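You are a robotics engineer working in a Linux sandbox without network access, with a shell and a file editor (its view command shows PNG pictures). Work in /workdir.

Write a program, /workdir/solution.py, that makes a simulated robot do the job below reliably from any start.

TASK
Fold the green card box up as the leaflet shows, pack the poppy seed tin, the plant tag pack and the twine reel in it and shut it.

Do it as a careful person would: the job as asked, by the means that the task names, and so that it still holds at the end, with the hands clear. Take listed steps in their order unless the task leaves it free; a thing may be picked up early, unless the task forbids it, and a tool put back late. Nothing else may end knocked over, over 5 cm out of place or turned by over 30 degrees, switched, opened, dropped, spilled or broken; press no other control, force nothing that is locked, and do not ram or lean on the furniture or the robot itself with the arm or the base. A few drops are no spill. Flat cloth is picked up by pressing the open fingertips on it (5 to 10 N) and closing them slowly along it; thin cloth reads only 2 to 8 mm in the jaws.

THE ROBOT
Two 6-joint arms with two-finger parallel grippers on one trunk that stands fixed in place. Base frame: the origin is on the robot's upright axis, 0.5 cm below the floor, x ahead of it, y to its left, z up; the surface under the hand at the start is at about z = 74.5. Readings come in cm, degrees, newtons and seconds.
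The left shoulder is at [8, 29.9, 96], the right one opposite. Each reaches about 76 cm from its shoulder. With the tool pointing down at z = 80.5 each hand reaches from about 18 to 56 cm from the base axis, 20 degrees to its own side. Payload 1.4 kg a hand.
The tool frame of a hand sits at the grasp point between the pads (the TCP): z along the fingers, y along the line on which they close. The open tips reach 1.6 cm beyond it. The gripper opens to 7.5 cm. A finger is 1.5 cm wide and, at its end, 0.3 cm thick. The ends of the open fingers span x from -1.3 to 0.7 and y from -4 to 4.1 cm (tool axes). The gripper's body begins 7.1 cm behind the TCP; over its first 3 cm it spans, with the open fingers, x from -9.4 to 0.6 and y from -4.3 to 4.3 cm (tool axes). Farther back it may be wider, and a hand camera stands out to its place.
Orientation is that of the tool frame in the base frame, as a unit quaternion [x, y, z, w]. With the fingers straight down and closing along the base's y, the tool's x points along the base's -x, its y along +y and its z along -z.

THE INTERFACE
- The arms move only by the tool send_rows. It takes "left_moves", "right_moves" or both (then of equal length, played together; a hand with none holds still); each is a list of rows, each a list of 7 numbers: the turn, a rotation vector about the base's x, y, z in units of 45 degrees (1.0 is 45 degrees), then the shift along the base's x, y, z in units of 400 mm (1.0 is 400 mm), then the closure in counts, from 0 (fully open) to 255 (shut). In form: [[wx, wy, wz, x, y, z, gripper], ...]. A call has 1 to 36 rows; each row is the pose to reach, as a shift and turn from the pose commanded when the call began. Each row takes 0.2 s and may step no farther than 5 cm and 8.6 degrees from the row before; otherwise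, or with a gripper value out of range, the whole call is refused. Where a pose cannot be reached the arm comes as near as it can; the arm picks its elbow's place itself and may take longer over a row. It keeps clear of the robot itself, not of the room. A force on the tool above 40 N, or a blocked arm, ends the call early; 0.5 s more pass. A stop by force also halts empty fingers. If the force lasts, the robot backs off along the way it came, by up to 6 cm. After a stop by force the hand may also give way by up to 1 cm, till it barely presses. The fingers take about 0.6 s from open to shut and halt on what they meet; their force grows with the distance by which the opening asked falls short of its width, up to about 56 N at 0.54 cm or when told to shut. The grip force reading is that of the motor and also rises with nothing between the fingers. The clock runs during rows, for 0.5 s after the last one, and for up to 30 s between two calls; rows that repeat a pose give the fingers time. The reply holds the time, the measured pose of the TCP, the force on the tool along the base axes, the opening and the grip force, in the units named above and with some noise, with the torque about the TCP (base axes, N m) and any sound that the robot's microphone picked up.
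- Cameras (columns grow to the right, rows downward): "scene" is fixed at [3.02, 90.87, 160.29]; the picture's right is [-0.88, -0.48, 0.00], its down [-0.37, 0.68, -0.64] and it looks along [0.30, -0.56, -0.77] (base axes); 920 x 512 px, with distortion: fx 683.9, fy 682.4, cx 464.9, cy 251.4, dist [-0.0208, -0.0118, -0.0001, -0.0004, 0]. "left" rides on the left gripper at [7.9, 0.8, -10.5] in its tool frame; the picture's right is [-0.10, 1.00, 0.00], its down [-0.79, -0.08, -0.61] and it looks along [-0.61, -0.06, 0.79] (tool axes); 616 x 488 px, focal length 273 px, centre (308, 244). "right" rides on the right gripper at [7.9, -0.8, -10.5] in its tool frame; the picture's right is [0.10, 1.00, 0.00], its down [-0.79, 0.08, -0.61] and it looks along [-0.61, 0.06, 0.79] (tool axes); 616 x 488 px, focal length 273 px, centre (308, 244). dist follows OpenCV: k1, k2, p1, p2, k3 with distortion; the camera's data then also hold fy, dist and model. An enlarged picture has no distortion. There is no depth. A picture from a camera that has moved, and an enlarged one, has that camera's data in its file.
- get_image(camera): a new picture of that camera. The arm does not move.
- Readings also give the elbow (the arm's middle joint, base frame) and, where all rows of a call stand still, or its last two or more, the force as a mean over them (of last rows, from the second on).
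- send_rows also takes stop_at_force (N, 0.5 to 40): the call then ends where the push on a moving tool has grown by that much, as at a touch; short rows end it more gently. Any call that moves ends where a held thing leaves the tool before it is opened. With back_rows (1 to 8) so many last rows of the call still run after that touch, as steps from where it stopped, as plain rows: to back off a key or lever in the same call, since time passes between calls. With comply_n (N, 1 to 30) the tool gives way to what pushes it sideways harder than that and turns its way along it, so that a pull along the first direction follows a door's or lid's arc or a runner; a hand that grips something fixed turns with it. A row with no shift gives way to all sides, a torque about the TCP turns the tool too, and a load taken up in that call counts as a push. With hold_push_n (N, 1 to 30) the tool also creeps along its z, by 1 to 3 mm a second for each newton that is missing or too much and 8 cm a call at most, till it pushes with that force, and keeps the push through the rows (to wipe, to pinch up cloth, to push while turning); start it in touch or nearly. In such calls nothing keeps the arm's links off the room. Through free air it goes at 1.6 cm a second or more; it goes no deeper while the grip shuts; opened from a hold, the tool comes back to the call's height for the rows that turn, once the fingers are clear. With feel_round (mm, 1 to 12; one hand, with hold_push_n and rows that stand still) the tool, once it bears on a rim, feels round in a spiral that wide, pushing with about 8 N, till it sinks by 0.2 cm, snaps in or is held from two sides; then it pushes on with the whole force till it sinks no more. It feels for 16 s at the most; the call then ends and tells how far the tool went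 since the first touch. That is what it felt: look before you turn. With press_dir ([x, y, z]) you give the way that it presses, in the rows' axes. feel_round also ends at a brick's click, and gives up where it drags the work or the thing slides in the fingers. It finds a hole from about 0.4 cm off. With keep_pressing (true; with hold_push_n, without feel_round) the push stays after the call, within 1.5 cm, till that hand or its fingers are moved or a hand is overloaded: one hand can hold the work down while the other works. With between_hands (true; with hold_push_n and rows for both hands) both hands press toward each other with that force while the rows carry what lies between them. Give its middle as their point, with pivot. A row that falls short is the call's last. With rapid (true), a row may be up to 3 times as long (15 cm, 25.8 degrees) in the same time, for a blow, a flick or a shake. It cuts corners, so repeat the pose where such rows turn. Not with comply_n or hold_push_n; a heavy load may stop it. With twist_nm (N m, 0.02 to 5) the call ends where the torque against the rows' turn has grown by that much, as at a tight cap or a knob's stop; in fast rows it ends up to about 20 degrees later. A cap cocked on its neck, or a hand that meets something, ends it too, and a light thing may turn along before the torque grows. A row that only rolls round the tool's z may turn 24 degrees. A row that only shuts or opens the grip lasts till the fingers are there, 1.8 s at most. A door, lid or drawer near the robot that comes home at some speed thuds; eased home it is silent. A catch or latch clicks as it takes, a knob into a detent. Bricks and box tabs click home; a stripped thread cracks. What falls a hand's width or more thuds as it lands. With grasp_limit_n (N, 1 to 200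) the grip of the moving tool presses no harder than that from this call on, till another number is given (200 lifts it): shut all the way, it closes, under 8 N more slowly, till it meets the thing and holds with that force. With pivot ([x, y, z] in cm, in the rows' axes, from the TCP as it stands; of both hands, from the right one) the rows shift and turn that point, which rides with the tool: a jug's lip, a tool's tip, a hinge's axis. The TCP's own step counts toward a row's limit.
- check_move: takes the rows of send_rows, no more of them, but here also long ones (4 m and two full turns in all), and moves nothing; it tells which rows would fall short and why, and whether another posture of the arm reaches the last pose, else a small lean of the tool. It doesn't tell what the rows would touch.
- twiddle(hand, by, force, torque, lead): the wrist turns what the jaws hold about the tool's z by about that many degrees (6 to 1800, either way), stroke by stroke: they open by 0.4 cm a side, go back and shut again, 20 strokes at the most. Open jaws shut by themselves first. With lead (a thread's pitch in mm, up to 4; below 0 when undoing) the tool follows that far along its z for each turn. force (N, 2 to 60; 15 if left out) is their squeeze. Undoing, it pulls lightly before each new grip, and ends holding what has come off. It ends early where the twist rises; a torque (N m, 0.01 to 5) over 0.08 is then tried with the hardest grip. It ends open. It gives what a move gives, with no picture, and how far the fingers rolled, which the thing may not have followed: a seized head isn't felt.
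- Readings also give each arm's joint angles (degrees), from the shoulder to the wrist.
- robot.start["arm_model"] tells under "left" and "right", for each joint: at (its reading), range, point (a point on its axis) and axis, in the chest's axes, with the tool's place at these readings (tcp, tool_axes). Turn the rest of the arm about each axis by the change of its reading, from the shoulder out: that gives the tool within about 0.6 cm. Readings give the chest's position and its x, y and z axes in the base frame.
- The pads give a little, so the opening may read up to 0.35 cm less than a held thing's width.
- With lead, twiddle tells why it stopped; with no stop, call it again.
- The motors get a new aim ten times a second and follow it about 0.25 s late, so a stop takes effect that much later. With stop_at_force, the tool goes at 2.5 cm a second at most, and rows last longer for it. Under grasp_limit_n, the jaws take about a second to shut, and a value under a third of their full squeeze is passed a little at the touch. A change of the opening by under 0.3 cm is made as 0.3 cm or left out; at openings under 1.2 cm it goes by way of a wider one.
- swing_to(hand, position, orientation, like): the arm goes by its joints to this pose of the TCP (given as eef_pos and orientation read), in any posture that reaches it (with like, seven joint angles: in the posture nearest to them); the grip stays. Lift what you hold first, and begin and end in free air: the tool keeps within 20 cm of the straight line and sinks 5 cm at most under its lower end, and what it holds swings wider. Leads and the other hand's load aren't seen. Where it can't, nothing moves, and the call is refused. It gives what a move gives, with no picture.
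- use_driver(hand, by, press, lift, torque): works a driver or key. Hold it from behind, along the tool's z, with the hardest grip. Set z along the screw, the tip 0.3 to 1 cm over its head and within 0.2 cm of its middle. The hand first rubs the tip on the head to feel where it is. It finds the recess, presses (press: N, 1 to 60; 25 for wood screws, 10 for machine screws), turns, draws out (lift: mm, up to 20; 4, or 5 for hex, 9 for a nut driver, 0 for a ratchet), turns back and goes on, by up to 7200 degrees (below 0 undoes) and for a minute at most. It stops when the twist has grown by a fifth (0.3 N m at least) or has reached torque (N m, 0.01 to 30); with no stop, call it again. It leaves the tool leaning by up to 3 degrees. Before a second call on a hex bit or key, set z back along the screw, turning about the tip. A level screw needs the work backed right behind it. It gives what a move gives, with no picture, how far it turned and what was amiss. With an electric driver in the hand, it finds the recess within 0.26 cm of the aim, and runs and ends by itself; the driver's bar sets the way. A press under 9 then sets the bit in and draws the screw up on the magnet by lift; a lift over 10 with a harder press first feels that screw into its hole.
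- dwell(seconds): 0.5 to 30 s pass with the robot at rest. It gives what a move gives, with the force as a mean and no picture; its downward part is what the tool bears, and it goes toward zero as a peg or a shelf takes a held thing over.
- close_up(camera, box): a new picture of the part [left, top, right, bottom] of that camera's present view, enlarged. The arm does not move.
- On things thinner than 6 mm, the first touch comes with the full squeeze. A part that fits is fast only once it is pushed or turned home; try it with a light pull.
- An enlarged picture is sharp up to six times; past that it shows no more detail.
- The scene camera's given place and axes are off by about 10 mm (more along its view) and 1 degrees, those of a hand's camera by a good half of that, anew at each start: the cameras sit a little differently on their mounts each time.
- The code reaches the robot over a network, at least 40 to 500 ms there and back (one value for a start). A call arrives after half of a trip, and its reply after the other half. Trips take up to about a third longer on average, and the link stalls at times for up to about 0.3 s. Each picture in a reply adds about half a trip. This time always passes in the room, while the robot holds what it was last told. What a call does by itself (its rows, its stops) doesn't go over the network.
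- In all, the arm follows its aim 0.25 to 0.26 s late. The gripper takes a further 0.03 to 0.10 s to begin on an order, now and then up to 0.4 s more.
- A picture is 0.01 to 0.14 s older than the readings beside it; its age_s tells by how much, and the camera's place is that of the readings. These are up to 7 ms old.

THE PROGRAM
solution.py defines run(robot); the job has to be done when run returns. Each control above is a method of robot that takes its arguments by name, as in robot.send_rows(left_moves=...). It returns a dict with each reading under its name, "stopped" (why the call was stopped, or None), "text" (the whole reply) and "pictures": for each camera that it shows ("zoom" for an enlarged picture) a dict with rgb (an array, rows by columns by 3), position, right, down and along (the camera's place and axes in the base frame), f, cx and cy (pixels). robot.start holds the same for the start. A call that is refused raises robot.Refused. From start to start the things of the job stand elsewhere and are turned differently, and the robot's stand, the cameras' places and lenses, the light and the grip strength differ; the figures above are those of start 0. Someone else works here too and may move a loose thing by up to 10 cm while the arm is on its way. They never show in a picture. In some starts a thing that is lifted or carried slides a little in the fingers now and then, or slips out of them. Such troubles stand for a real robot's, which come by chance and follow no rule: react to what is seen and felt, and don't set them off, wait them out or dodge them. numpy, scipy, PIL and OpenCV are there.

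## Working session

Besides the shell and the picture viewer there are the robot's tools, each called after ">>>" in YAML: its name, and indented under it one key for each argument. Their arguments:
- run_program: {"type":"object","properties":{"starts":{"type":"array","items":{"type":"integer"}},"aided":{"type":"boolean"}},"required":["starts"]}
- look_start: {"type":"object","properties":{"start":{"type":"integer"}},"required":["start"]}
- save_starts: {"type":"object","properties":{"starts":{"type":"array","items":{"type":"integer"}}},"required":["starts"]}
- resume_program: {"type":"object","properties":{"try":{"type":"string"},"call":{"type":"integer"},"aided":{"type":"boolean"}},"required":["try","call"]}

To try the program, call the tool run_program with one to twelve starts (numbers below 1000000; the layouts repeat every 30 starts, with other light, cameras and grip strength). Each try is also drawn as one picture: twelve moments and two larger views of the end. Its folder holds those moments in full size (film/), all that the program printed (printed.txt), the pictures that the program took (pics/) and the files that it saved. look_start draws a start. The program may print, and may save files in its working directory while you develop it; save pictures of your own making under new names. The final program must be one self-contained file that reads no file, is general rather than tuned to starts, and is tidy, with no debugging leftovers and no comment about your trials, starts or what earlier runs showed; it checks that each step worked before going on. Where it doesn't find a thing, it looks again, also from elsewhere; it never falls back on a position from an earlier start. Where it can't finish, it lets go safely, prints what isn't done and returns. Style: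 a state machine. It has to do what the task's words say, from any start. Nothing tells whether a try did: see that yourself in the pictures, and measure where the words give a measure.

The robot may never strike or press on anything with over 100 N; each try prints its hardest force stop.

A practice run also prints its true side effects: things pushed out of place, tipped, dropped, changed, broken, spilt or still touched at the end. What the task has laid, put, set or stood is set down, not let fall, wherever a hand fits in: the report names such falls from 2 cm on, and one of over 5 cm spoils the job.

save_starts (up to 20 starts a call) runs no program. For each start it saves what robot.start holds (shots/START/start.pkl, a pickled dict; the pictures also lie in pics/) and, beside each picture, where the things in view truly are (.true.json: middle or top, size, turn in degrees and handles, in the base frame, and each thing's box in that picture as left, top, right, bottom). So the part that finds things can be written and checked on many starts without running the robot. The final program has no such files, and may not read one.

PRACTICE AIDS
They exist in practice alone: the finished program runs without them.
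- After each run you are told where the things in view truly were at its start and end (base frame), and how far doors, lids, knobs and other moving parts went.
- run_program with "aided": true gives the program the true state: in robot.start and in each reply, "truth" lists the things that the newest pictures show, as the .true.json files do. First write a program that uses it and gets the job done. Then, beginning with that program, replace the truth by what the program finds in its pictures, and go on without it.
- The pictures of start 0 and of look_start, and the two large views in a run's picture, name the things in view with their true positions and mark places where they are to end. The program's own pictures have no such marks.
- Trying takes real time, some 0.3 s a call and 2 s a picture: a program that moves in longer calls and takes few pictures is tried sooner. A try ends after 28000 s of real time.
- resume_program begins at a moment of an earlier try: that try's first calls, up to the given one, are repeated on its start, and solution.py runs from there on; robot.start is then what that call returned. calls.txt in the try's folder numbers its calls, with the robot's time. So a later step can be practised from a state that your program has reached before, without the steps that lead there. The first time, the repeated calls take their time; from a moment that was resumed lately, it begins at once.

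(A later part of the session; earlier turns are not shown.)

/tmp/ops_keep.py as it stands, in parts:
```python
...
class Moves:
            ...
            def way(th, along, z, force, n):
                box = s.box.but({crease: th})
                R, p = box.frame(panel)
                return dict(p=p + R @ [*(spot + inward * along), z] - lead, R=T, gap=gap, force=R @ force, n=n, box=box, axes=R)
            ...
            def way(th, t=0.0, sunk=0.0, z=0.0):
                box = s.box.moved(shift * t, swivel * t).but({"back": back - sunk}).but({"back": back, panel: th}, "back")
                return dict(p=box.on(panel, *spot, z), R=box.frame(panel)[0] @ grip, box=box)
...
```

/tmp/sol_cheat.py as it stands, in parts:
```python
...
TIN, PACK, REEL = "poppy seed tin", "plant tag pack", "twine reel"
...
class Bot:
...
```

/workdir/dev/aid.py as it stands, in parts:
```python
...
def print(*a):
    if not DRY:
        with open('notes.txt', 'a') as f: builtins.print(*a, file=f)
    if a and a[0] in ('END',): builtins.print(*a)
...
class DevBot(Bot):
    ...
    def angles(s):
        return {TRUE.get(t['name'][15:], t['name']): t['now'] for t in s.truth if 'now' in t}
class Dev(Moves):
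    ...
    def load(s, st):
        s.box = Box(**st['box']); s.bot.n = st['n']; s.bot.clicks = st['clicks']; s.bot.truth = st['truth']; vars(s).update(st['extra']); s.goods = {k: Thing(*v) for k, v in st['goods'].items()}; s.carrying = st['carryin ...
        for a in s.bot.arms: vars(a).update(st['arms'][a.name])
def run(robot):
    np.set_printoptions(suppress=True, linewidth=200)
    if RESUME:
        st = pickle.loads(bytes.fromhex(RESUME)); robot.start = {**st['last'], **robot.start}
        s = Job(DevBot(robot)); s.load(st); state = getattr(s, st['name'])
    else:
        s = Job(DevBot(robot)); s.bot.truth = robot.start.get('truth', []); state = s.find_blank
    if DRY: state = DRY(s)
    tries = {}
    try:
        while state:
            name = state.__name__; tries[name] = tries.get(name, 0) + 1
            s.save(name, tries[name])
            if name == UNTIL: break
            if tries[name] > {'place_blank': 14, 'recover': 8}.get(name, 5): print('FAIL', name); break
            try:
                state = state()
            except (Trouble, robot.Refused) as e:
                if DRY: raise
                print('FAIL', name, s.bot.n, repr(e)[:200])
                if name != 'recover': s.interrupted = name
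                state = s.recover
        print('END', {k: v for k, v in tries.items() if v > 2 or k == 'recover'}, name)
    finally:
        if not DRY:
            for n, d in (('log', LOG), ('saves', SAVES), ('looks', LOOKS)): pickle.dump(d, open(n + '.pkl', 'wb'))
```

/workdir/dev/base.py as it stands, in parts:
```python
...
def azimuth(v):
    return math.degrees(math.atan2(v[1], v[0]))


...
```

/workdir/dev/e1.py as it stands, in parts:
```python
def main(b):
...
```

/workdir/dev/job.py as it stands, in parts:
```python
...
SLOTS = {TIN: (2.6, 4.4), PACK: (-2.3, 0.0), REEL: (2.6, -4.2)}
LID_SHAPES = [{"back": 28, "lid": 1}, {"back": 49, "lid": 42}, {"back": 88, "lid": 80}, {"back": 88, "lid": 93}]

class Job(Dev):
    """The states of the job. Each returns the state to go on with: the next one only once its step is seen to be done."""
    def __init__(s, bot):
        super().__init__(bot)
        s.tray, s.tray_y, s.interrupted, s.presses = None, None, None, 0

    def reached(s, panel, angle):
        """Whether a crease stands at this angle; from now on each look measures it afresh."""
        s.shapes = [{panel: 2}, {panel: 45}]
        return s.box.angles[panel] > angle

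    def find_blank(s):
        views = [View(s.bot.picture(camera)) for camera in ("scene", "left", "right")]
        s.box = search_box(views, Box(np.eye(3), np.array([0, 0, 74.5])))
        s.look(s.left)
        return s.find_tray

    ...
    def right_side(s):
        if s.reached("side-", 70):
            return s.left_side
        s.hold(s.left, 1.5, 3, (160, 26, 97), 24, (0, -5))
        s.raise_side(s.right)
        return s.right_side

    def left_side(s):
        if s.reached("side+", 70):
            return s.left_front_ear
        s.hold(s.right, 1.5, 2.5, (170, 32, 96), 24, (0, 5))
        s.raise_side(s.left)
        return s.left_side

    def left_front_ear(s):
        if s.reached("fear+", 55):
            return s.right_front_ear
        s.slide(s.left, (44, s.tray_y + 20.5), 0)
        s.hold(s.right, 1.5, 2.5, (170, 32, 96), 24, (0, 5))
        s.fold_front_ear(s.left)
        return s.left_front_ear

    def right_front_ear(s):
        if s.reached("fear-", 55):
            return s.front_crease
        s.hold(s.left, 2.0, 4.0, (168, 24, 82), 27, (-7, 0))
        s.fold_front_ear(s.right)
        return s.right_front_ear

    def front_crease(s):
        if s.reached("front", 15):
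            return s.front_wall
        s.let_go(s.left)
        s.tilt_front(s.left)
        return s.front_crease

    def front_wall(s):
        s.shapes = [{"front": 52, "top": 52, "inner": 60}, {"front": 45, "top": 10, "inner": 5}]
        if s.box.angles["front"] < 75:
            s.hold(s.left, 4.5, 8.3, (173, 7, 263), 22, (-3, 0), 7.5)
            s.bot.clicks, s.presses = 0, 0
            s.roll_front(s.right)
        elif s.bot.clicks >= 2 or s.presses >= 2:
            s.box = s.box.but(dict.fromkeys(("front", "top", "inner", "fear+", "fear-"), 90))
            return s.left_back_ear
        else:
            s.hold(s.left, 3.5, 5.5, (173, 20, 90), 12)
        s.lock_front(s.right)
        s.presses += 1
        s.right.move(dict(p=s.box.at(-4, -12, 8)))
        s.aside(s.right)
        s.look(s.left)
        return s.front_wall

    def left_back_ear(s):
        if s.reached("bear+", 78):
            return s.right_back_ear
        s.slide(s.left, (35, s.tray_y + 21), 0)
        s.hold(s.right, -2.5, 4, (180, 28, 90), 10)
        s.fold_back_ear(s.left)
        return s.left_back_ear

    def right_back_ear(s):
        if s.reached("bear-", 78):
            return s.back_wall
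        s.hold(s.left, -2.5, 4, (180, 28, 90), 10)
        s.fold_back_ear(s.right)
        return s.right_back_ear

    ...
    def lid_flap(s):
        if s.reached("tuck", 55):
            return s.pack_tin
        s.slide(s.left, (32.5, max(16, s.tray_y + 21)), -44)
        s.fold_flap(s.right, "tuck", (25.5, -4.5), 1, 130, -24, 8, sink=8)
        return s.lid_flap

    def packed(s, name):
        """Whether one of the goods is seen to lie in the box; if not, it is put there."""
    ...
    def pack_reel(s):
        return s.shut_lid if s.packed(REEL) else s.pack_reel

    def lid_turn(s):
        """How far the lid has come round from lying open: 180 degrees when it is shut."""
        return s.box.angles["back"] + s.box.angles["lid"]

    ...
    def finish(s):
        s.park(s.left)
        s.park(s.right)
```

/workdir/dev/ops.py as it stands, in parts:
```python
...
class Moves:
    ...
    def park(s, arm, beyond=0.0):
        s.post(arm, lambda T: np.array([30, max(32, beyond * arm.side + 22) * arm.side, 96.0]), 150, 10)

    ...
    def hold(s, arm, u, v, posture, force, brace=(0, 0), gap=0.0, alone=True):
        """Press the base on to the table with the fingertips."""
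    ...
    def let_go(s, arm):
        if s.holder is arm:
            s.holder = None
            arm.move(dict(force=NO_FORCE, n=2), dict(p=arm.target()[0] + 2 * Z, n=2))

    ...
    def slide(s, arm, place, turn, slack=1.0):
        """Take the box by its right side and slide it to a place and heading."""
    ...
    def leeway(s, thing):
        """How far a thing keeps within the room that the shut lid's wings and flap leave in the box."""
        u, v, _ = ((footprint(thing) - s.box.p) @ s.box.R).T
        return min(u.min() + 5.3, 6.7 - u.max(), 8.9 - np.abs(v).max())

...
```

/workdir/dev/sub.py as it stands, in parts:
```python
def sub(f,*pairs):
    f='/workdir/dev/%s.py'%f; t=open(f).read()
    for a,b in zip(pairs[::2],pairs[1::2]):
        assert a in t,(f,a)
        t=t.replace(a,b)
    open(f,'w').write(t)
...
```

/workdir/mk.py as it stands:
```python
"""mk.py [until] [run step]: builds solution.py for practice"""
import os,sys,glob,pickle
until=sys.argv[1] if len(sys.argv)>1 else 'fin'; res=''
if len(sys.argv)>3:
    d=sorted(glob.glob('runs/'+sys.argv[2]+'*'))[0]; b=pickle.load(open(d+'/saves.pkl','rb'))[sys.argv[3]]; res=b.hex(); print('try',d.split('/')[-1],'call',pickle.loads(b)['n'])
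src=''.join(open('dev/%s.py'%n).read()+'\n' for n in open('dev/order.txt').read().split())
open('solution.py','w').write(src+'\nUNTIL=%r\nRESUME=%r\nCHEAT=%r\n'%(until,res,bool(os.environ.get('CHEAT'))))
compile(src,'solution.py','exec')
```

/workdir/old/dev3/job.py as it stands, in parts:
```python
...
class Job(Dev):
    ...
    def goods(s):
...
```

```bash
cd /workdir; cat dev/see.py dev/goods.py dev/cal.py
```

```text
# ---------------------------------------------------------------- seeing the box

HELD, FREE, UNKNOWN = (0.2, 0.2, 0.01, 1), (2, 2, 0.01, 5), (3, 3, 1, 10)  # how far the box may be off: x, y, z, turn


class View:
    """A picture with its camera's axes R (right, down, along) and place p."""

    def __init__(s, pic, R=None, p=None):
        s.rgb, s.f, s.centre = pic["rgb"], pic["f"], np.array([pic["cx"], pic["cy"]]) - 0.5
        s.R = np.array([pic["right"], pic["down"], pic["along"]], float).T if R is None else R
        s.p = np.array(pic["position"], float) if p is None else p
        if "dist" in pic:
            lens, plain = (np.array([[s.f, 0, s.centre[0]], [0, fy, s.centre[1]], [0, 0, 1]]) for fy in (pic["fy"], s.f))
            s.rgb = cv2.undistort(np.ascontiguousarray(s.rgb), lens, np.array(pic["dist"], float), None, plain)
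        red, green, _ = cv2.split(cv2.GaussianBlur(s.rgb.astype("f4"), (0, 0), 0.8))
        card = (green - red > 0.07 * (green + red + 20)) & (green > 50)
        if card.sum() > 2000:  # take out the camera's colour cast
            red = red * np.median((0.68 * green[card] - 3.2) / (red[card] + 1e-3))
        s.excess, s.light = green - red, green + red + 20

    def pixels(s, points):
        d = (points - s.p) @ s.R
        return d[..., :2] / np.maximum(d[..., 2:], 0.1) * s.f + s.centre

    def read(s, image, pixels):
        xy = np.clip(pixels, -9, 9999).astype("f4")
        return cv2.remap(image, xy[..., 0], xy[..., 1], cv2.INTER_LINEAR)

    def shows(s, pixels, border=4):
        return ((pixels > border) & (pixels < np.array(s.rgb.shape[1::-1]) - 1 - border)).all(-1)

    def nudged(s, change):
        """The same picture from a camera turned about a point 14 cm ahead (degrees) and shifted."""
        view = copy.copy(s)
        view.R = rotv(np.radians(change[:3])) @ s.R
        view.p = s.p + 14 * (s.R[:, 2] - view.R[:, 2]) + change[3:]
        return view


def outline_samples():
    """Points along every panel's outline: panel, place, outward normal, and the crease there (-1 at a cut, -2 at a slit)."""
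    rows = []
    for i, name in enumerate(NAMES):
        poly = np.array(PANELS[name][3])
        for a, b in zip(poly, np.roll(poly, -1, 0)):
            length = np.linalg.norm(b - a)
            normal, count = np.array([b[1] - a[1], a[0] - b[0]]) / length, int(length / 0.4)
            for t in (np.arange(count) + 0.5) / max(count, 1):
                p, crease = a + (b - a) * t, -1
                for j, other in enumerate(NAMES):
                    near, far = inside(PANELS[other][3], p + np.outer([0.05, 0.5], normal))
                    if near and (PANELS[name][0] == other or PANELS[other][0] == name):
                        crease = max(i, j)
                    elif (near or far) and crease == -1:
                        crease = -2
                rows.append((i, [*p, 0], [*normal, 0], crease))
    return [np.array(column) for column in zip(*rows)]


EDGE_PANEL, EDGE_POINT, EDGE_NORMAL, EDGE_CREASE = outline_samples()


def visible_edges(box, view):
    """The outline points at which this view should show green card ending: their numbers, places, pixels and normals."""
    Rs, ps = map(np.array, zip(*[box.frame(name) for name in NAMES]))
    eyes = np.einsum("ki,kij->kj", view.p - ps, Rs)
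    R, eye = Rs[EDGE_PANEL], eyes[EDGE_PANEL] - EDGE_POINT
    points = ps[EDGE_PANEL] + np.einsum("nij,nj->ni", R, EDGE_POINT + HALF * np.sign(eye[:, 2:]) * Z)
    normals = np.einsum("nij,nj->ni", R, EDGE_NORMAL)
    folds = np.array([box.angles[name] for name in NAMES] + [max(box.angles.values()), 180])[EDGE_CREASE]
    pixels = view.pixels(points)
    seen = (folds > 45) & ((EDGE_CREASE < 0) | (eye[:, 2] < 0)) & view.shows(pixels) & (np.abs(eye[:, 2]) > 0.08 * np.linalg.norm(eye, axis=1))
    for k, name in enumerate(NAMES):
        local = (points - ps[k]) @ Rs[k]
        behind = np.flatnonzero(seen & (local[:, 2] * np.sign(eyes[k, 2]) < -0.05) & (EDGE_PANEL != k))
        local = local[behind]
        seen[behind] &= ~inside(PANELS[name][3], (local + (eyes[k] - local) * local[:, 2:] / (local[:, 2:] - eyes[k, 2]))[:, :2])
    points, pixels, normals = points[seen], pixels[seen], normals[seen]
    along = view.pixels(points + 0.01 * np.cross(R[seen, :, 2], normals)) - pixels
    out = along[:, ::-1] * [1, -1] / (np.linalg.norm(along, axis=1)[:, None] + 1e-9)
    out *= np.sign(((view.pixels(points + 0.01 * normals) - pixels) * out).sum(1))[:, None]
    return np.flatnonzero(seen), points, pixels, out


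def face_ends(view, pixels, out, reach):
    """How far out from each pixel the green ends or changes its shade; infinite where it doesn't within reach."""
    steps = np.arange(-reach - 2.5, reach + 2.51, 0.5)
    line = pixels[:, None] + out[:, None] * steps[:, None]
    excess, light = view.read(view.excess, line), view.read(view.light, line)

    def peaks(slope, least):
        return (slope[:, 1:-1] >= np.maximum(slope[:, :-2], slope[:, 2:])) & (slope[:, 1:-1] > least)
    green, before, after, steps = excess > 0.08 * light, excess[:, 1:-9], excess[:, 8:-2], steps[5:-5]
    ends = peaks(excess[:, 2:-6] - excess[:, 6:-2], 3) & (after < 0.65 * before)
    shades = peaks(np.abs(light[:, 2:-6] - light[:, 6:-2]), 0.12 * light[:, 5:-5]) & green[:, 9:-1]
    cost = np.minimum(np.where(ends, np.clip(after / (np.abs(before) + 1), 0, 1), np.inf), np.where(shades, 0.4, np.inf))
    cost = np.where(green[:, 1:-9] & view.shows(line[:, 5:-5]), cost + np.abs(steps) / reach, np.inf)
    return np.where(np.isfinite(cost).any(1), steps[cost.argmin(1)], np.inf)


def face_map(box, view):
    """For every second pixel of a view, the number of the panel that it should show, or -1."""
    shape = view.light[::2, ::2].shape
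    faces, nearest = np.full(shape, -1), np.full(shape, np.inf)
    for k, name in enumerate(NAMES):
        R, p = box.frame(name)
        p = p + R[:, 2] * math.copysign(HALF, (view.p - p) @ R[:, 2])
        corners = view.pixels(p + np.array(PANELS[name][3]) @ R[:, :2].T)
        rows, columns = np.nonzero(cv2.fillPoly(np.zeros(shape, "u1"), [np.round(corners * 4).astype("i4")], 1, shift=3))
        rays = np.c_[(np.c_[columns, rows] * 2 - view.centre) / view.f, np.ones(len(rows))] @ view.R.T
        depth = np.abs((p - view.p) @ R[:, 2] / (rays @ R[:, 2] + 1e-9))
        nearer = depth < nearest[rows, columns]
        faces[rows[nearer], columns[nearer]], nearest[rows[nearer], columns[nearer]] = k, depth[nearer]
    return faces


def mismatch(box, views):
    """How many pixels speak against this box: green beside it, no green on it, or uneven shade within a panel."""
    total = 0.0
    for view in views:
        faces, light = face_map(box, view), view.light[::2, ::2]
        green = view.excess[::2, ::2] > 0.08 * light
        total += (green & (faces < 0)).sum() + (~green & (faces >= 0) & (light > 90)).sum()
        for k in np.unique(faces[green & (faces >= 0)]):
            shade = np.log(light[green & (faces == k)])
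            total += np.minimum(((shade - np.median(shade)) / 0.5) ** 2, 0.8).sum()
    return total


def fit_box(views, box, pose=(2, 2, 0.01, 5), creases=None, camera=(0.3, 0.15), reaches=(24, 16, 10, 6, 4, 3, 3)):
    """Fit the model's outline to the views. pose, creases and camera say how far each may be off (cm, degrees).

    Returns the box, the views with corrected cameras, and how many outline points fit and were looked for."""
    spread = np.r_[pose, [(creases or {}).get(name, 0.01) for name in NAMES], np.tile(np.repeat(camera, 3), len(views))]
    x, first = np.zeros(len(spread)), 4 + len(NAMES)

    def state():
        angles = {name: box.angles[name] + d for name, d in zip(NAMES, x[4:first])}
        return Box(rot(Z, x[3]) @ box.R, box.p + x[:3], angles), [v.nudged(c) for v, c in zip(views, x[first:].reshape(-1, 6))]
    for reach in reaches:
        now, cameras = state()
        axes, pivots = now.creases()
        rows, errors = [np.zeros((0, len(x)))], [np.zeros(0)]
        for k, view in enumerate(cameras):
            index, points, pixels, out = visible_edges(now, view)
            if len(index) == 0:
                continue
            d = (points - view.p) @ view.R
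            pull = np.c_[out, -(out * d[:, :2]).sum(1) / d[:, 2]] * view.f / d[:, 2:] @ view.R.T
            J = np.zeros((len(index), len(x)))
            J[:, :3], J[:, 3] = pull, np.radians(np.cross(points - now.p, pull)[:, 2])
            J[:, 4:first] = np.radians((np.cross(points[:, None] - pivots, pull[:, None]) * axes).sum(2)) * HANGS_ON[EDGE_PANEL[index]]
            J[:, first + 6 * k:first + 6 * k + 6] = -np.c_[np.radians(np.cross(points - view.p - 14 * view.R[:, 2], pull)), pull]
            rows.append(J)
            errors.append(face_ends(view, pixels, out, reach))
        error = np.concatenate(errors)
        J, e, step = np.vstack(rows)[np.isfinite(error)], error[np.isfinite(error)], np.zeros(len(x))
        for width in reach * np.array([1, 0.6, 0.4, 0.4]):
            weight = 1 / (1 + ((e - J @ step) / width) ** 2) ** 2 / (reach / 2) ** 2
            step = np.linalg.solve((J.T * weight) @ J + np.diag(spread ** -2.0), (J.T * weight) @ e - x / spread ** 2)
        x = x + step
    return (*state(), (np.abs(error) < 1.6).sum(), len(error))


def search_box(views, box):
    """The shift and turn on the table at which the box's silhouette covers most green."""
    cell, corner = 0.5, np.array([-15.0, -50.0])
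    grid = np.stack(np.meshgrid(np.arange(240), np.arange(300)), -1) * cell + corner
    maps = []
    for view in views:
        evidence = np.where(view.excess > 0.1 * view.light, 1.0, -1.0 * (view.light > 160)).astype("f4")
        maps.append(view.read(evidence, view.pixels(np.dstack([grid, np.full(grid.shape[:2], box.p[2])]))))
    best = -np.inf, box
    for turn in range(-180, 180, 10):
        trial, score = box.moved(turn=turn), 0
        for view, evidence in zip(views, maps):
            shape = np.zeros((141, 141), "f4")
            for name in NAMES:
                rays = np.array([trial.on(name, *c) for c in PANELS[name][3]]) - view.p
                flat = (view.p + rays * (box.p[2] - view.p[2]) / np.minimum(rays[:, 2:], -1) - box.p)[:, :2]
                cv2.fillPoly(shape, [np.round(flat / cell + 70).astype("i4")], 1)
            score = score + cv2.matchTemplate(evidence, 1.5 * shape - 0.5 * cv2.dilate(shape, np.ones((9, 9))), cv2.TM_CCORR)
        _, top, _, place = cv2.minMaxLoc(score)
        if top > best[0]:
            best = top, trial.moved(np.r_[corner + (np.array(place) + 70) * cell - box.p[:2], 0])
    return best[1]


def locate_box(views, box, pose, camera, shapes):
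    """The box as the views show it, and the share of its outline that fits.

    shapes are other crease angles to start from; the creases named in them may stand anywhere.
    Other creases at just 0 or 90 degrees are taken to be unbent or locked."""
    loose = [name for name in NAMES if any(name in shape for shape in shapes)]
    creases = {name: 20 if name in loose else 3 if box.angles[name] % 90 else 0.01 for name in NAMES}

    def fit(start, reaches=(24, 16, 10, 6, 4, 3, 3)):
        found, cameras, fitting, sought = fit_box(views, start, pose, creases, camera, reaches)
        return mismatch(found, cameras) - fitting + 0.4 * sought, found, cameras, fitting / max(sought, 100)

    def best(*fits):
        return min(fits, key=lambda one: one[0])
    result = best(*[fit(box.but(shape)) for shape in ({}, *shapes)])
    if result[3] < 0.65:
        pose = np.maximum(pose, FREE)
        elsewhere = best(*[fit(search_box(views, box.but(shape))) for shape in ({}, *shapes)])
        if elsewhere[0] < result[0] - 200:
            result = elsewhere
    for name in loose:
        trials = [result[1].but({name: angle}) for angle in range(2, 150, 6)]
        result = best(result, fit(min(trials, key=lambda trial: mismatch(trial, result[2])), (6, 4, 3, 3)))
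    result[1].angles.update({name: box.angles[name] for name in NAMES if creases[name] < 1})
    return result[1], result[3]


def finger_tips(views):
    """Pixels of the two open fingertips, which stay dark in all pictures of a hand's camera."""
    bright = np.max([cv2.GaussianBlur(view.rgb.max(2).astype("f4"), (0, 0), 0.6) for view in views], 0)
    tips = []
    for left in (207, 355):
        part = cv2.resize(bright[180:260, left:left + 50], None, fx=8, fy=8, interpolation=cv2.INTER_CUBIC)
        labels, _ = ndimage.label(part < (np.percentile(part[480:], 15) + np.median(part[:200])) / 2)
        ys, xs = np.nonzero(labels == np.bincount(labels[-8:].ravel(), minlength=2)[1:].argmax() + 1)
        tips.append([left + (xs[ys < ys.min() + 20].mean() + 0.5) / 8, 180 + (np.sort(ys)[10] + 0.5) / 8])
    return np.array(tips)

# ---------------------------------------------------------------- seeing the goods

TIN, PACK, REEL = "poppy seed tin", "plant tag pack", "twine reel"
GOODS_TOP = 2.05  # above the middle of the card that lies on the table
Thing = collections.namedtuple("Thing", "p width across")  # across: the heading of the pack's width; None for a round thing


def sample(image, x, y):
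    return cv2.remap(image, x.astype("f4"), y.astype("f4"), cv2.INTER_LINEAR)


def red_discs(top):
    """Middle and radius of the round red patches in a top view, which has a pixel to the millimetre."""
    red, green, blue = cv2.split(top)
    depth = ndimage.distance_transform_edt(ndimage.binary_fill_holes(red - green - np.abs(green - blue) > 0.15 * (red + green + 40)))
    labels, count = ndimage.label(depth > 1.5)
    patches = [np.argwhere(labels == k) for k in range(1, count + 1)]
    discs = [(patch[depth[tuple(patch.T)].argmax()], len(patch)) for patch in patches]
    return [(at[::-1], depth[tuple(at)]) for at, area in discs if area < 5.5 * (depth[tuple(at)] - 1) ** 2]


def tin_round(top, dot):
    """The tin's lid round the poppy printed on it: how well it shows, its middle and its radius."""
    radius, side = (a.reshape(-1, 1) for a in np.meshgrid(np.arange(20, 28.5, 0.7), np.radians(np.arange(0, 360, 6))))
    middle, ring = complex(*dot) + 0.42 * radius * np.exp(1j * side), np.exp(2j * np.pi * np.arange(60) / 60)

    def shade(places):
        return sample(np.log(top[..., 1] + 20), places.real, places.imag)
    rim = np.minimum(np.abs(shade(middle + (radius + 1) * ring) - shade(middle + (radius - 1) * ring)) / 0.15, 1).mean(1)
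    lettering = np.minimum(shade(middle + radius * (0.3 * np.exp(1j * side) + 0.2 * ring)).std(1) / 0.15, 1)
    best = np.argmax(rim + 0.4 * lettering)
    return min(rim[best], 2 * lettering[best]), np.r_[middle[best].real, middle[best].imag], radius[best, 0]


def pack_outline(top):
    """The yellowish, lettered rectangle of the pack's size: how well it shows, its middle and the heading of its width."""
    shade = np.log(cv2.resize(top, None, fx=0.5, fy=0.5, interpolation=cv2.INTER_AREA) + 20)
    size, best = shade.shape[1::-1], (0, None, None)
    for turn in range(0, 180, 5):
        turning = cv2.getRotationMatrix2D((size[0] / 2, size[1] / 2), turn, 1)
        turned, sides = cv2.warpAffine(shade, turning, size, borderValue=(3, 3, 3)), []
        slopes = [np.square(np.gradient(turned, axis=axis)).max(2) for axis in (0, 1)]
        for axis, length, half, slack in ((1, (1, 30), 8, [0.2, 0, 0, 0, 0.2]), (0, (13, 1), 19, [0.2, 0.1, 0, 0, 0, 0.1, 0.2])):
            edge = cv2.blur(np.maximum(slopes[axis] - 6 * slopes[1 - axis], 0) / (slopes[axis] + 0.05 ** 2), length)
            edge = ndimage.grey_dilation(edge, structure=-np.expand_dims(slack, 1 - axis))
            sides += [np.roll(edge, half, axis), np.roll(edge, -half, axis)]
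        red, green, blue = cv2.split(turned)
        warm = cv2.blur(((red > 4.3) & (red - green > -0.1) & (red - green < 0.5)).astype("f4"), (15, 34))
        yellow = cv2.blur(green - blue, (17, 37)) - cv2.blur(green - blue, (29, 49))
        lettering = cv2.blur(sum(slopes) / (sum(slopes) + 0.04 ** 2), (8, 26))
        score = (np.min(sides, 0) + np.mean(sides, 0) + lettering + np.clip(5 * yellow, -1, 0.7)) * warm ** 2
        _, most, _, place = cv2.minMaxLoc(score)
        if most > best[0]:
            best = most, cv2.invertAffineTransform(turning) @ [*place, 1] * 2 + 0.5, turn
    return best


def find_goods(view, middle, half=26, least=2.3):
    """The goods that a view shows within half a side of middle, which is on the level of their tops."""
    corner, steps = middle - [half, half, 0], np.arange(0, 2 * half, 0.1)
    top = view.read(view.rgb.astype("f4"), view.pixels(corner + np.stack(np.meshgrid(steps, steps, 0), -1)[:, :, 0]))
    discs, goods = red_discs(top), {}

    def place(pixel):
        return corner + [*pixel / 10, 0]
    for at, radius in discs:
        if 15 < radius < 29:
            goods[REEL] = Thing(place(at), max(radius / 5, 4.1), None)
    lids = [tin_round(top, at) for at, radius in discs if 3.2 < radius < 9]
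    score, at, radius = max(lids, key=lambda lid: lid[0], default=(0, 0, 0))
    SCORES[:] = [score]
    if score > 0.5:
        goods[TIN] = Thing(place(at), radius / 5, None)
    score, at, turn = pack_outline(top)
    SCORES.append(score)
    if score > least:
        goods[PACK] = Thing(place(at), 3.5, turn)
    return goods
SCORES = []


def footprint(thing):
    """Points all over a thing's top."""
    grid = np.mgrid[-4:4.1:0.25, -4:4.1:0.25, 0:1].reshape(3, -1).T
    out = np.linalg.norm(grid, axis=1) if thing.across is None else np.abs(grid[:, 0])
    return thing.p + grid[out <= thing.width / 2 + 0.1] @ rot(Z, thing.across or 0).T


# ---------------------------------------------------------------- calibrating the arms on the flat blank

CALIBRATION_POSES = [((2, 7, 9), (180, 40, 90)), ((-3, 2, 8), (130, 15, 150)), ((4, -2, 9), (215, 12, 215)), ((0, 12, 8), (180, 0, 90))]


def calibrate(sightings, box):
    """Set the arms' joint offsets and camera mounts from sightings of the flat blank; returns the blank and the misfit.

    A sighting holds the joint angles, the view as fitted to the blank, and the point it fixes best, in the camera's axes."""
    tips = {arm: finger_tips([view for _, view, _ in seen]) for arm, seen in sightings.items()}

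    def misfit(x):
        turn, out = rot(Z, x[24]), []
        for arm, y in zip(sightings, (x[:12], x[12:24])):
            out += [y[:6] / 1.2, y[6:9] / 0.5, y[9:] / 0.6]
            for q, view, ahead in sightings[arm]:
                R, p = arm.camera(q, y[:6], y[6:])
                out += [np.degrees(logr(turn @ view.R @ R.T)) / 0.3,
                        (x[25:] + turn @ (view.p + view.R @ ahead - box.p) - p - R @ ahead) / (0.1 + 0.004 * np.linalg.norm(ahead))]
            d = (TIP_MARKS - CAM_P[arm.name] - y[9:]) @ (rotv(np.radians(y[6:9])) @ CAM_R[arm.name])
            out.append((d[:, :2] / d[:, 2:] * view.f + view.centre + 0.5 - tips[arm]).ravel() / 0.5)
        return np.concatenate(out)
    fit = least_squares(misfit, np.r_[np.zeros(25), box.p], loss="soft_l1", f_scale=2.5)
    for arm, y in zip(sightings, (fit.x[:12], fit.x[12:24])):
        arm.off, arm.mount = y[:6], y[6:]
    return box.moved(fit.x[25:] - box.p, fit.x[24]), np.mean(fit.fun ** 2)
```

```bash
cd /workdir; CHEAT=1 python3 mk.py fin; time OMP_NUM_THREADS=1 python3 dev/dryall.py 2>&1 | cut -c1-260 | tail -30
```

```text
find_tray box/leaf 3:0.4
place_blank l/leaf 20:-1.0 | r/tray 19:1.1,9:1.3,20:1.3,6:1.3+3 | r/plate 5:0.5,3:0.9 | box/leaf 3:0.6 | box/tray 13:0.1
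left_side l/leaf 20:0.8
left_front_ear box/tray 7:0.5,5:0.5,8:0.6
right_front_ear box/tray 7:0.5,5:0.5,8:0.6
front_crease box/tray 7:0.5,5:0.5,8:0.6
front_wall box/tray 7:0.5,5:0.5,8:0.6
left_back_ear box/tray 7:0.5,5:0.5,8:0.6,23:0.6 | l/leaf 2:0.7
left_wing l/leaf 2:0.8
right_wing l/plate 4:1.3,5:1.3,8:1.3,19:1.3+26
pack_tin r/tray 23:-1.6,22:-1.4,28:-1.4,2:-1.3+15 | l/tray 19:-1.1,25:-1.1,0:-1.1,4:-1.1+7
pack_tags l/tray 19:-1.1,25:-1.0,0:-1.0,17:-0.9+2 | r/tray 2:-1.3,28:-1.2,22:-1.2,10:-1.2+20
pack_reel l/tray 4:-1.4,19:-1.0,25:-0.9,0:-0.9 | r/tray 5:-1.5,7:-1.4,1:-1.4,8:-1.4+22
shut_lid l/leaf 2:0.7 | l/ik 20:0.4,0:0.9,1:1.1 | box/leaf 28:0.3
real	1m40.747s
user	3m6.650s
sys	0m0.273s
```

```bash
cd /workdir; cat dev/sub.py; cat dev/dry.py; cat dev/dryall.py; cat an.py; ls; ls old
```

```text
def sub(f,*pairs):
    f='/workdir/dev/%s.py'%f; t=open(f).read()
    for a,b in zip(pairs[::2],pairs[1::2]):
        assert a in t,(f,a)
        t=t.replace(a,b)
    open(f,'w').write(t)
def between(f,a,b,new):
    f='/workdir/dev/%s.py'%f; t=open(f).read(); i=t.index(a); j=t.index(b,i) if b else len(t)
    open(f,'w').write(t[:i]+new+t[j:])
"""dry.py x y heading [from step]: reach and clearances with a perfect robot"""
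import sys,pickle,json,io,contextlib,numpy as np
from scipy.spatial import cKDTree
exec(open('solution.py').read())
print=builtins.print; RESUME=''; UNTIL='fin'
S=pickle.load(open('shots/18/start.pkl','rb'))
gx,gy,gh=map(float,sys.argv[1:4]); GOAL=np.array([gx,gy]); ZT=74.5
def ball(c,r,n=40):
    k=np.arange(n)+.5; z=1-2*k/n; a=k*2.4; return np.array(c)+r*np.c_[np.sqrt(1-z*z)*np.cos(a),np.sqrt(1-z*z)*np.sin(a),z]
def caps(a,b,r,n=30):
    a,b=np.array(a,float),np.array(b,float); return np.vstack([ball(a+(b-a)*t,r,n) for t in np.linspace(0,1,2+int(np.linalg.norm(b-a)/2))])
BODY=np.vstack([np.array([(x,y,z) for x in np.linspace(-9.4,.6,9) for y in np.linspace(-4.3,4.3,8) for z in (-7.1,-8.6,-10.1)]),caps((-4.4,0,-12),(-4.4,0,-18),3.2)])-TIP
CAM=np.vstack([ball((8.6,0,-11.4),2.2),caps((-1.4,0,-13),(8,0,-12),.7,8)])-TIP
SPH=np.load('dev/spheres.npy')[:15]; SPTS=[np.vstack([ball(x[1:4],x[4],70) for x in SPH if x[0]==k]) for k in range(4)]
SPTS=[P[np.min([np.linalg.norm(P-x[1:4],axis=1)-x[4] for x in SPH if x[0]==k],0)>-.01] for k,P in enumerate(SPTS)]
def links(h,q):
    p,T,P,A=fk(h,q,True); out=[SPTS[3]@T.T+p]
    for k,(a,b) in enumerate(((1,2),(2,3),(3,4))):
        x=P[b]-P[a]; x/=np.linalg.norm(x); out.append(SPTS[k]@np.array([x,A[1],np.cross(x,A[1])])+P[b])
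    return np.vstack(out)
def hand(a,q,gap):
    p,T=a.tip(q); _,_,P,_=fk(a.name,q,True); F=FINGER[::3]
    return dict(finger=np.vstack([(F+[0,gap/2,0])*[1,f,1] for f in (1,-1)])@T.T+p,body=BODY@T.T+p,cam=CAM@T.T+p,arm=links(a.name,q))
GRID={}
for n,(_,_,_,poly) in PANELS.items():
    poly=np.array(poly); g=np.array([(u,v) for u in np.arange(poly[:,0].min()+.01,poly[:,0].max(),.5) for v in np.arange(poly[:,1].min()+.01,poly[:,1].max(),.5)])
    e=np.vstack([a+(b-a)*np.linspace(0,1,2+int(np.linalg.norm(b-a)/.4))[:,None] for a,b in zip(poly,np.roll(poly,-1,0))])
    g=np.vstack([g[inside(poly,g)],e]); GRID[n]=np.c_[g,0*g[:,0]]
RES={}; JOB=[None]
def put(k,v):
    d=RES.setdefault(JOB[0].bot.tag,{}); d[k]=min(d.get(k,99),v)
def ghost(a,q,gap,force):
    p,T,P,A=fk(a.name,q,True); return hand(a,q+np.degrees((A*np.cross(p+T@TIP-P,force)).sum(1)/100/STIFF),gap)
def planned(bot,a,row,w):
    s=JOB[0]; o=bot.left if a is bot.right else bot.right; box=w.get('box',s.box)
    H={a:hand(a,row[0],row[1]),o:hand(o,o.aim,o.gap)}
    for k1,P1 in H[bot.left].items():
        t=cKDTree(P1)
        for k2,P2 in H[bot.right].items():
            d=t.query(P2,distance_upper_bound=4)[0].min()
            if d<3: put('L'+k1+'/R'+k2,d)
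    G=ghost(a,*row); t=cKDTree(np.vstack(list(G.values())))
    for k,O in (('ghost/real',H[o]),('ghost/ghost',ghost(o,o.aim,o.gap,o.force))):
        d=t.query(np.vstack(list(O.values())),distance_upper_bound=4)[0].min()
        if d<3: put(k,d)
    H[a]['g']=t.data
    if row[0][2]>155: put('-q3',-row[0][2])
    put('ik'+a.name[0],a.margin(*a.tip(row[0])))
    for n,g in GRID.items():
        R,p=box.frame(n); t=cKDTree(g@R.T+p)
        for h in H:
            for k,P in H[h].items():
                if k=='g': continue
                d=t.query(P,distance_upper_bound=3)[0].min()
                if d<(.55 if k=='finger' else 1.5) and not (k=='finger' and n=='base'): put(h.name[0]+'.'+k+'/'+n,d)
    for k,P in H[a].items():
        if k not in ('finger','g') and P[:,2].min()-ZT<4: put(a.name[0]+'.'+k+'/table',P[:,2].min()-ZT)
        d=np.maximum(P[:,0]-14,np.maximum(P[:,2]-91,80-P[:,2])).min()
        if d<3.5: put(a.name[0]+'.'+k+'/plate',d)
        Q=P[(P[:,1]<box.p[1]-18.5)&(P[:,1]>box.p[1]-29)]
        if len(Q) and k!='g' and Q[:,2].min()<ZT+4.5: put(a.name[0]+'.'+k+'/goods',Q[:,2].min()-ZT-2.4)
        Q=P[(P[:,1]>box.p[1]+14)&(P[:,2]<ZT+25)]
        if len(Q): put('-far',-(Q[:,0]-.5*(Q[:,2]-ZT)-box.p[0]).max())
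Bot.planned=planned
import os
REC={}
if os.environ.get('REC'):
    def planned(bot,a,row,w):
        s=JOB[0]; box=w.get('box',s.box); d=REC.setdefault(bot.tag,dict(left=[],right=[],box=[],pose=None)); d['pose']=(s.box.R,s.box.p)
        if 'box' not in w: return
        d[a.name].append(np.vstack(list(hand(a,row[0],row[1]).values())+list(ghost(a,*row).values())))
        d['box'].append(np.vstack([g@box.frame(n)[0].T+box.frame(n)[1] for n,g in GRID.items() if n!='base' and abs(box.frame(n)[0][2,2]-1)+abs(box.frame(n)[1][2]-box.p[2])>.02]+[np.zeros((1,3))]))
    Bot.planned=planned; Moves.hold=lambda s,*a,**k: None; Moves.let_go=lambda s,*a,**k: None
class Fake:
    Refused=KeyError
    def __init__(s): s.start=dict(S,truth=[]); s.st=dict(S,text=''); s.cmd={h:(np.array(S[h+'_eef_pos']),Rot.from_quat(S[h+'_orientation']).as_matrix()) for h in SIDE}; s.t=0
    def send_rows(s,**k):
        for h in SIDE:
            rows=k.get(h+'_moves')
            if not rows: continue
            assert len(rows)<=36
            p0,R0=s.cmd[h]; p,R=p0,R0
            for r in rows:
                p1=p0+40*np.array(r[3:6]); R1=rotv(np.array(r[:3])*np.pi/4)@R0
                assert np.linalg.norm(p1-p)<5 and np.degrees(np.linalg.norm(logr(R1@R.T)))<8.6
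                p,R=p1,R1
            s.cmd[h]=(p,R); q,m=ik(h,p,R); s.st[h+'_joint angles']=np.insert(q,2,0); s.st[h+'_opening']=max(.2,7.5*(1-r[6]/255))
            n=len(rows)
        s.t+=n*.2+.8; return dict(s.st)
    def check_move(s,**k): return dict(text='')
    def dwell(s,seconds): s.t+=seconds; return dict(s.st)
    def get_image(s,camera): return dict(s.st,pictures={camera:S['pictures'][camera]})
    def close_up(s,camera,box): return dict(pictures={'zoom':S['pictures'][camera]})
def DRY(s):
    JOB[0]=s; s.box=Box(rot(Z,gh+12),np.array([gx+2,gy+2,ZT+.15])); s.calibrated=True; s.tray_y=gy-23; s.bot.tag='place'
    s.look(s.left); s.drag(s.bot.arms,GOAL,-12); s.aside(s.right); s.look(s.left); return s.right_side
f=Fake()
try:
    with contextlib.redirect_stdout(io.StringIO()): run(f)
except Trouble as e: import traceback; print('FAIL',JOB[0].bot.tag,e,[f.name for f in traceback.extract_tb(e.__traceback__)],JOB[0].box.p)
show=False
for k,d in RES.items():
    show=show or len(sys.argv)<5 or k==sys.argv[4]
    if show: print(k,' '.join('%s %.1f'%kv for kv in d.items()))
print('time',round(f.t))

if os.environ.get('REC'):
    thin=lambda L: np.unique(np.round(np.vstack(L)*2)/2,axis=0) if L else np.zeros((1,3))
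    pickle.dump({k:dict(pose=d['pose'],**{n:thin(d[n]) for n in ('left','right','box')}) for k,d in REC.items()},open('/tmp/rec_%s.pkl'%os.environ['REC'],'wb'))
"""dryall.py [layouts]: room clearances in all layouts with a perfect robot"""
import sys,pickle,io,contextlib,numpy as np,multiprocessing as mp
sys.path.insert(0,'dev'); from layouts import *
ARGS=sys.argv[1:]; sys.argv=['',0,0,0]
src=open('dev/dry.py').read(); exec(src[:src.index('def DRY(s)')])
fs=open('dev/flapsearch.py').read(); exec(fs[fs.index('HS='):fs.index('def corners')])
CORN={n:np.array([[*c,0] for c in PANELS[n][3]]) for n in NAMES}
TIP0=Arm.tip
def one(k):
    global DRY,fit_box,calibrate
    L=LAY[k]; RES.clear(); lastbox=[None]
    def boxcheck(box):
        if box is lastbox[0]: return
        lastbox[0]=box; C=np.vstack([CORN[n]@R.T+p for n in NAMES for R,p in [box.frame(n)]])-[0,0,ZT]
        put('box/leaf',leaf_dist(L,C).min()); put('box/tray',tray_dist(L,C).min())
        Q=(C-L['corner'])@L['axes'].T; Q=Q[(Q[:,2]<1)&(Q[:,0]>0)&(Q[:,0]<19.3)]
        if len(Q): put('box/leaf',-Q[:,1].max())
        put('edge',box.p[0]-L['box'][0]+20+3)
    def planned(bot,a,row,w):
        c,r=spheres(a.name,row[0]); p,T=a.tip(row[0]); c[-2:]=p+np.outer([1,-1],T[:,1])*(row[1]/2+.3); P=c-[0,0,ZT]; h=a.name[0]
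        put(h+'/leaf',(leaf_dist(L,P)-r).min()); put(h+'/tray',(tray_dist(L,P)-r).min()); put(h+'/plate',(np.maximum(c[:,0]-14,np.maximum(c[:,2]-91,80-c[:,2]))-r).min())
        if os.environ.get('WHY')==bot.tag:
            for nm,d in (('leaf',leaf_dist(L,P)-r),('tray',tray_dist(L,P)-r)):
                if d.min()<1: print(k,h,nm,d.argmin(),d.min().round(1),p.round(1),T[:,2].round(2),file=sys.stderr)
        put(h+'/ik',a.margin(p,T)); boxcheck(w.get('box',JOB[0].box))
    Bot.planned=planned
    Arm.tip=lambda a,q=None:TIP0(a,a.aim if q is None and a.bot.tag in('shut_lid','tuck_flap','press_home') else q)
    fit_box=lambda views,box,*a,**k:(box,views,np.array([99]),np.array([99])); calibrate=lambda s,box:(box,0); Dev.true_tray=lambda s:L['tray_y']
    Arm.view=lambda s:V; V=View(S['pictures']['left'])
    global find_goods
    W={n:Thing(np.r_[t['centre'][:2],ZT+.15+GOODS_TOP],min(t['size'][:2]),t['yaw']+90 if n==PACK else None) for n,t in L['T'].items() if n in SLOTS}
    if TIN not in W: W[TIN]=Thing(2*W[PACK].p-W[REEL].p,5.,None)
    find_goods=lambda *a:{n:JOB[0].goods.get(n,W[n]) for n in W}
    def gn(s,arm,lean,take,put_):
        Arm.opening=lambda a:W[dict(pack_tin=TIN,pack_tags=PACK,pack_reel=REEL)[a.bot.tag]].width if sys._getframe(1).f_code.co_name in ('pick_up','put_down') else a.bot.last[a.name+'_opening']
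        if os.environ.get('GRIP'): print(k,s.bot.tag[5:],arm.name[0],lean,'%.1f %.0f %.1f %.0f'%(take[0],azimuth(take[1]['R'][:,0]),put_[0],azimuth(put_[1]['R'][:,0])),(put_[1]['p']-s.box.p)[:2].round(1),file=sys.stderr)
    Dev.gripnote=gn
    def DRY(s):
        JOB[0]=s; s.box=Box(rot(Z,L['head']),np.r_[L['box'],ZT+.15]); Dev.calnote=lambda s,m:0
        s.bot.truth=[dict(t,foot_top_z=[ZT+.3,ZT+2.2]) for n,t in L['T'].items() if 'card' not in n]; return s.find_tray
    f=Fake(); err=''
    try:
        with contextlib.redirect_stdout(io.StringIO()): run(f)
    except Trouble as e: import traceback; err='%d FAIL %s %s %s %s'%(k,JOB[0].bot.tag,e,[f.name for f in traceback.extract_tb(e.__traceback__)][2:],JOB[0].box.p.round(1))
    return k,dict(RES),err,f.t
with mp.Pool(2) as p: out=p.map(one,list(map(int,ARGS)) or range(30))
for tag in dict.fromkeys(t for o in out for t in o[1]):
    line=[]
    for key in dict.fromkeys(k for o in out for k in o[1].get(tag,{})):
        v=sorted((o[1][tag][key],o[0]) for o in out if key in o[1].get(tag,{})); v=[x for x in v if x[0]<(.7 if 'box' in key else 1.5)]
        if v: line.append(key+' '+','.join('%d:%.1f'%x[::-1] for x in v[:4])+('+%d'%(len(v)-4) if len(v)>4 else ''))
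    if line: print(tag,' | '.join(line))
for o in out:
    if o[2]: print(o[2])
"""an.py RUN: anomalies in the notes of a run's starts"""
import sys,glob,re
for d in sorted(glob.glob('runs/'+sys.argv[1]+'*')):
    try: L=open(d+'/notes.txt').read().split('\n')
    except FileNotFoundError: continue
    print('#',d[5:]); st=''
    for l in L:
        if l.startswith('=='):
            st=l.split()[1]
            if int(l.split()[2])>2 and st not in('place_blank',): print('  ',l[:40])
        m=re.match(r'\d+ LOOK \d+ ([\d.]+) .*?(?:err \[ *(\S+) +(\S+?) *\] (\S+)|$)',l)
        if m and (float(m[1])<.55 or m[2] and (max(abs(float(m[2])),abs(float(m[3])))>.75 or abs(float(m[4]))>2) and st not in('find_blank','place_blank','shut_lid')): print('  ',st,l[:130])
        if l.startswith(('FAIL','END')) or l.startswith('TEXT') and 'click' not in l and not l.endswith("left']"): print('  ',st,l[:150])
__pycache__
an.py
dev
gd.py
last.py
lg.py
m.png
mk.py
mk.sh
mont.py
mv.py
nl.sh
nt.sh
old
pics
rec.sh
rect.png
runs
shots
solution.py
start0
tr.py
dev1
dev2
dev3
dev4
dev5
ops_ridge.py
see_v1.py
```

```bash
cd /workdir; cat > /tmp/pos.py <<'E'
import glob,pickle,numpy as np,math
rows={}
for d in sorted(glob.glob('runs/09[56]*')):
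    S=pickle.load(open(d+'/saves.pkl','rb'))
    for k,b in S.items():
        st=pickle.loads(b)
        if not st['box'] or st['extra']['tray_y'] is None: continue
        if k[-1].isdigit(): continue
        p=st['box']['p'];R=st['box']['R']
        rows.setdefault(k,[]).append((p[0],p[1]-st['extra']['tray_y'],math.degrees(math.atan2(R[1,0],R[0,0]))))
for k,v in rows.items():
    v=np.array(v); print(k,v.min(0).round(1),v.max(0).round(1))
E
python3 /tmp/pos.py; for d in runs/09[56]*; do tail -1 $d/notes.txt; grep '== finish' $d/notes.txt; done
```

```text
place_blank [ 35.5  24.4 -17.2] [ 50.4  34.3 116.9]
calibrate [36.1 23.6 -2.8] [37.4 24.8  5.6]
right_side [36.  23.5 -2.2] [38.  24.8  1.2]
left_side [36.  24.  -2.4] [38.  25.2  1.2]
left_front_ear [35.9 23.5 -2.4] [37.8 24.8  1.4]
right_front_ear [43.5 20.2 -1.6] [44.2 20.7  1.2]
front_crease [43.5 20.3 -1.9] [44.3 20.8  1.2]
front_wall [43.  19.8 -2.7] [44.3 20.5  0.9]
left_back_ear [43.3 19.7 -2.6] [44.6 20.5  0.8]
right_back_ear [34.9 20.8 -1.3] [35.9 21.8  1.2]
back_wall [34.6 21.1 -3.1] [36.  22.2  0.6]
left_wing [35.3 21.  -3.7] [36.6 22.8  1.4]
right_wing [ 31.4  23.3 -35.7] [ 32.1  32.4 -33.5]
lid_flap [ 31.7  20.7 -43.1] [ 32.6  35.7 -40.7]
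pack_tin [ 31.6  21.  -35.5] [ 32.3  35.9 -32.4]
pack_tags [34.7 19.2 -0.8] [35.4 29.   0.5]
pack_reel [34.7 19.  -1.1] [35.5 28.9  0.4]
shut_lid [34.7 18.8 -1.6] [35.4 28.9  0.4]
tuck_flap [37.7 19.6 -1. ] [38.  30.6 -0. ]
press_home [37.7 19.6 -1. ] [38.  30.6 -0. ]
finish [37.5 19.6 -0.6] [38.4 30.7  1.6]
recover [34.6 19.  -2.7] [43.  23.8 -0.2]
END {'place_blank': 3} finish
== finish 1 808 t 1047.6
END {'place_blank': 8, 'right_front_ear': 3, 'right_back_ear': 3, 'pack_reel': 3, 'recover': 1} finish
== finish 1 886 t 1113.1
END {'place_blank': 4} finish
== finish 1 757 t 1171.2
END {'place_blank': 3, 'front_wall': 4, 'recover': 1} finish
== finish 1 771 t 1129.1
END {'place_blank': 4, 'right_side': 3, 'recover': 2, 'right_front_ear': 3, 'pack_reel': 3} finish
== finish 1 849 t 1133.1
END {'place_blank': 4} finish
== finish 1 777 t 1018.4
END {'place_blank': 7, 'front_wall': 3} finish
== finish 1 858 t 1165.0
END {'place_blank': 3} finish
== finish 1 751 t 1284.0
END {'place_blank': 4} finish
== finish 1 748 t 1116.1
END {'place_blank': 4, 'right_front_ear': 3} finish
== finish 1 799 t 1048.2
END {'place_blank': 3} finish
== finish 1 786 t 1062.0
END {'place_blank': 3, 'pack_tin': 3, 'recover': 1} finish
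== finish 1 756 t 959.0
END {'place_blank': 3} finish
== finish 1 732 t 1092.5
END {'place_blank': 4} finish
== finish 1 784 t 1278.5
```

```bash
cd /workdir; cat > /tmp/e.py <<'E'
from sub import *
sub('job',
'''LID_SHAPES = [''','''MOST_VISITS = collections.defaultdict(lambda: 7, place_blank=16, recover=14)
LID_SHAPES = [''',
'''        s.tray, s.tray_y, s.interrupted, s.presses = None, None, None, 0
''','''        s.tray, s.tray_y, s.interrupted, s.presses = None, None, None, 0
        s.folded = False
''',
'''    def find_blank(s):
''','''    def keep_at(s, x, y, slack=3.0):
        """Keep the box square to the robot, x ahead of it and y to the left of the goods."""
        s.slide(s.left, (x, s.tray_y + y), 0, slack)

    def find_blank(s):
''',
'''        if s.reached("side-", 70):
            return s.left_side
''','''        if s.reached("side-", 70):
            return s.left_side
        if np.linalg.norm(s.box.p[:2] - [36.5, s.tray_y + 23.8]) > 3.5 or abs(azimuth(s.box.R[:, 0])) > 10:
            return s.place_blank
''',
'''            return s.left_front_ear
        s.hold(s.right, 1.5, 2.5''','''            return s.left_front_ear
        s.keep_at(36.5, 23.8, 3.5)
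        s.hold(s.right, 1.5, 2.5''',
'''s.slide(s.left, (44, s.tray_y + 20.5), 0)''','''s.keep_at(44, 20.5, 1)''',
'''            return s.front_crease
        s.hold(s.left, 2.0''','''            return s.front_crease
        s.keep_at(44, 20.5)
        s.hold(s.left, 2.0''',
'''        s.let_go(s.left)
        s.tilt_front''','''        s.keep_at(44, 20.5)
        s.tilt_front''',
'''        if s.box.angles["front"] < 75:
''','''        if s.box.angles["front"] < 68:
            s.keep_at(44, 20.5)
''',
'''s.slide(s.left, (35, s.tray_y + 21), 0)''','''s.keep_at(35, 21, 1)''',
'''            return s.back_wall
        s.hold(s.left, -2.5''','''            return s.back_wall
        s.keep_at(35, 21)
        s.hold(s.left, -2.5''',
'''        s.let_go(s.left)
        s.tilt_back''','''        s.keep_at(35, 21)
        s.tilt_back''',
'''        if s.reached("tuck", 55):
            return s.pack_tin
''','''        if s.reached("tuck", 55):
            s.folded = True
            return s.pack_tin
''',
'''        return s.shut_lid if s.packed(REEL) else s.pack_reel
''','''        return s.check_goods if s.packed(REEL) else s.pack_reel

    def check_goods(s):
        """The latest look into the box must show nothing pushed into the lid's way."""
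        return s.shut_lid if all(s.leeway(thing) > 0 for thing in s.goods.values()) else s.pack_tin
''',
'''        s.park(s.left)
        s.park(s.right)''','''        s.park(s.left)
        s.park(s.right)

    def give_up(s):
        """Let go, draw the hands away and tell what is left to do."""
        for step in (s.release, s.finish):
            with contextlib.suppress(Trouble, s.bot.robot.Refused):
                if s.box:
                    step()
        done = {"fold up the box": s.folded,
                **{f"pack the {name}": s.folded and name in s.goods and s.leeway(s.goods[name]) > -1 for name in SLOTS},
                "shut the box": s.folded and s.lid_turn() > 175}
        print("Not done:", ", ".join(step for step in done if not done[step]) or "draw the hands away")''')
sub('aid','''            if tries[name] > {'place_blank': 14, 'recover': 8}.get(name, 5): print('FAIL', name); break
''','''            if tries[name] > MOST_VISITS[name]: print('FAIL', name); state = s.give_up
''')
open('/workdir/dev/main.py','w').write('''
def run(robot):
    job = Job(Bot(robot))
    state, visits = job.find_blank, collections.Counter()
    while state:
        name = state.__name__
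        visits[name] += 1
        if visits[name] > MOST_VISITS[name]:
            print(f"{name}: tried too often")
            state = job.give_up
        try:
            state = state()
        except (Trouble, robot.Refused, ValueError, IndexError) as trouble:
            print(f"{name}: {trouble}")
            if state != job.recover:
                job.interrupted = name
            state = job.recover
''')
E
cd dev; PYTHONPATH=. python3 /tmp/e.py; cd ..; grep -n "front_wall" -A12 runs/095*start58*/notes.txt | grep -E "LOOK|==|FAIL" | cut -c1-200 | head; grep -h LOOK runs/09[56]*/notes.txt | grep -oE "front [0-9]+/[0-9]+ top [0-9]+/[0-9]+" | awk '{print $2}' | sort -n | uniq -c | tr '\n' ';'
```

```text
51:== front_wall 1 298 t 388.1
59:FAIL front_wall 338 Trouble('stopped in row 5 (right hand): the force on the tool passed its limit at 40 N (the readings are from after the stop); the commanded pose is now the measured one')
60-== recover 1 338 t 436.8
61-357 LOOK 11 0.71 [43.3  1.1] -2 err [0.1 0.1] 0.3 front 80/90 top 88/81 inner 73/98
62:== front_wall 2 357 t 457.8
66-380 LOOK 12 0.76 [43.4  1.1] -3 err [0.3 0.1] -0.1 fear+ 84/90 front 88/89 top 68/95 inner 90/84
67:== front_wall 3 380 t 489.4
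71-403 LOOK 13 0.72 [43.4  1.2] -3 err [0.3 0.2] 0.2 fear+ 84/90 front 88/89 top 72/95 inner 80/84
72:== front_wall 4 403 t 521.0
73-== left_back_ear 1 403 t 521.0
      1 79/89;      2 80/89;      1 80/90;      2 81/89;      4 88/89;      5 89/89;      1 90/89;
```

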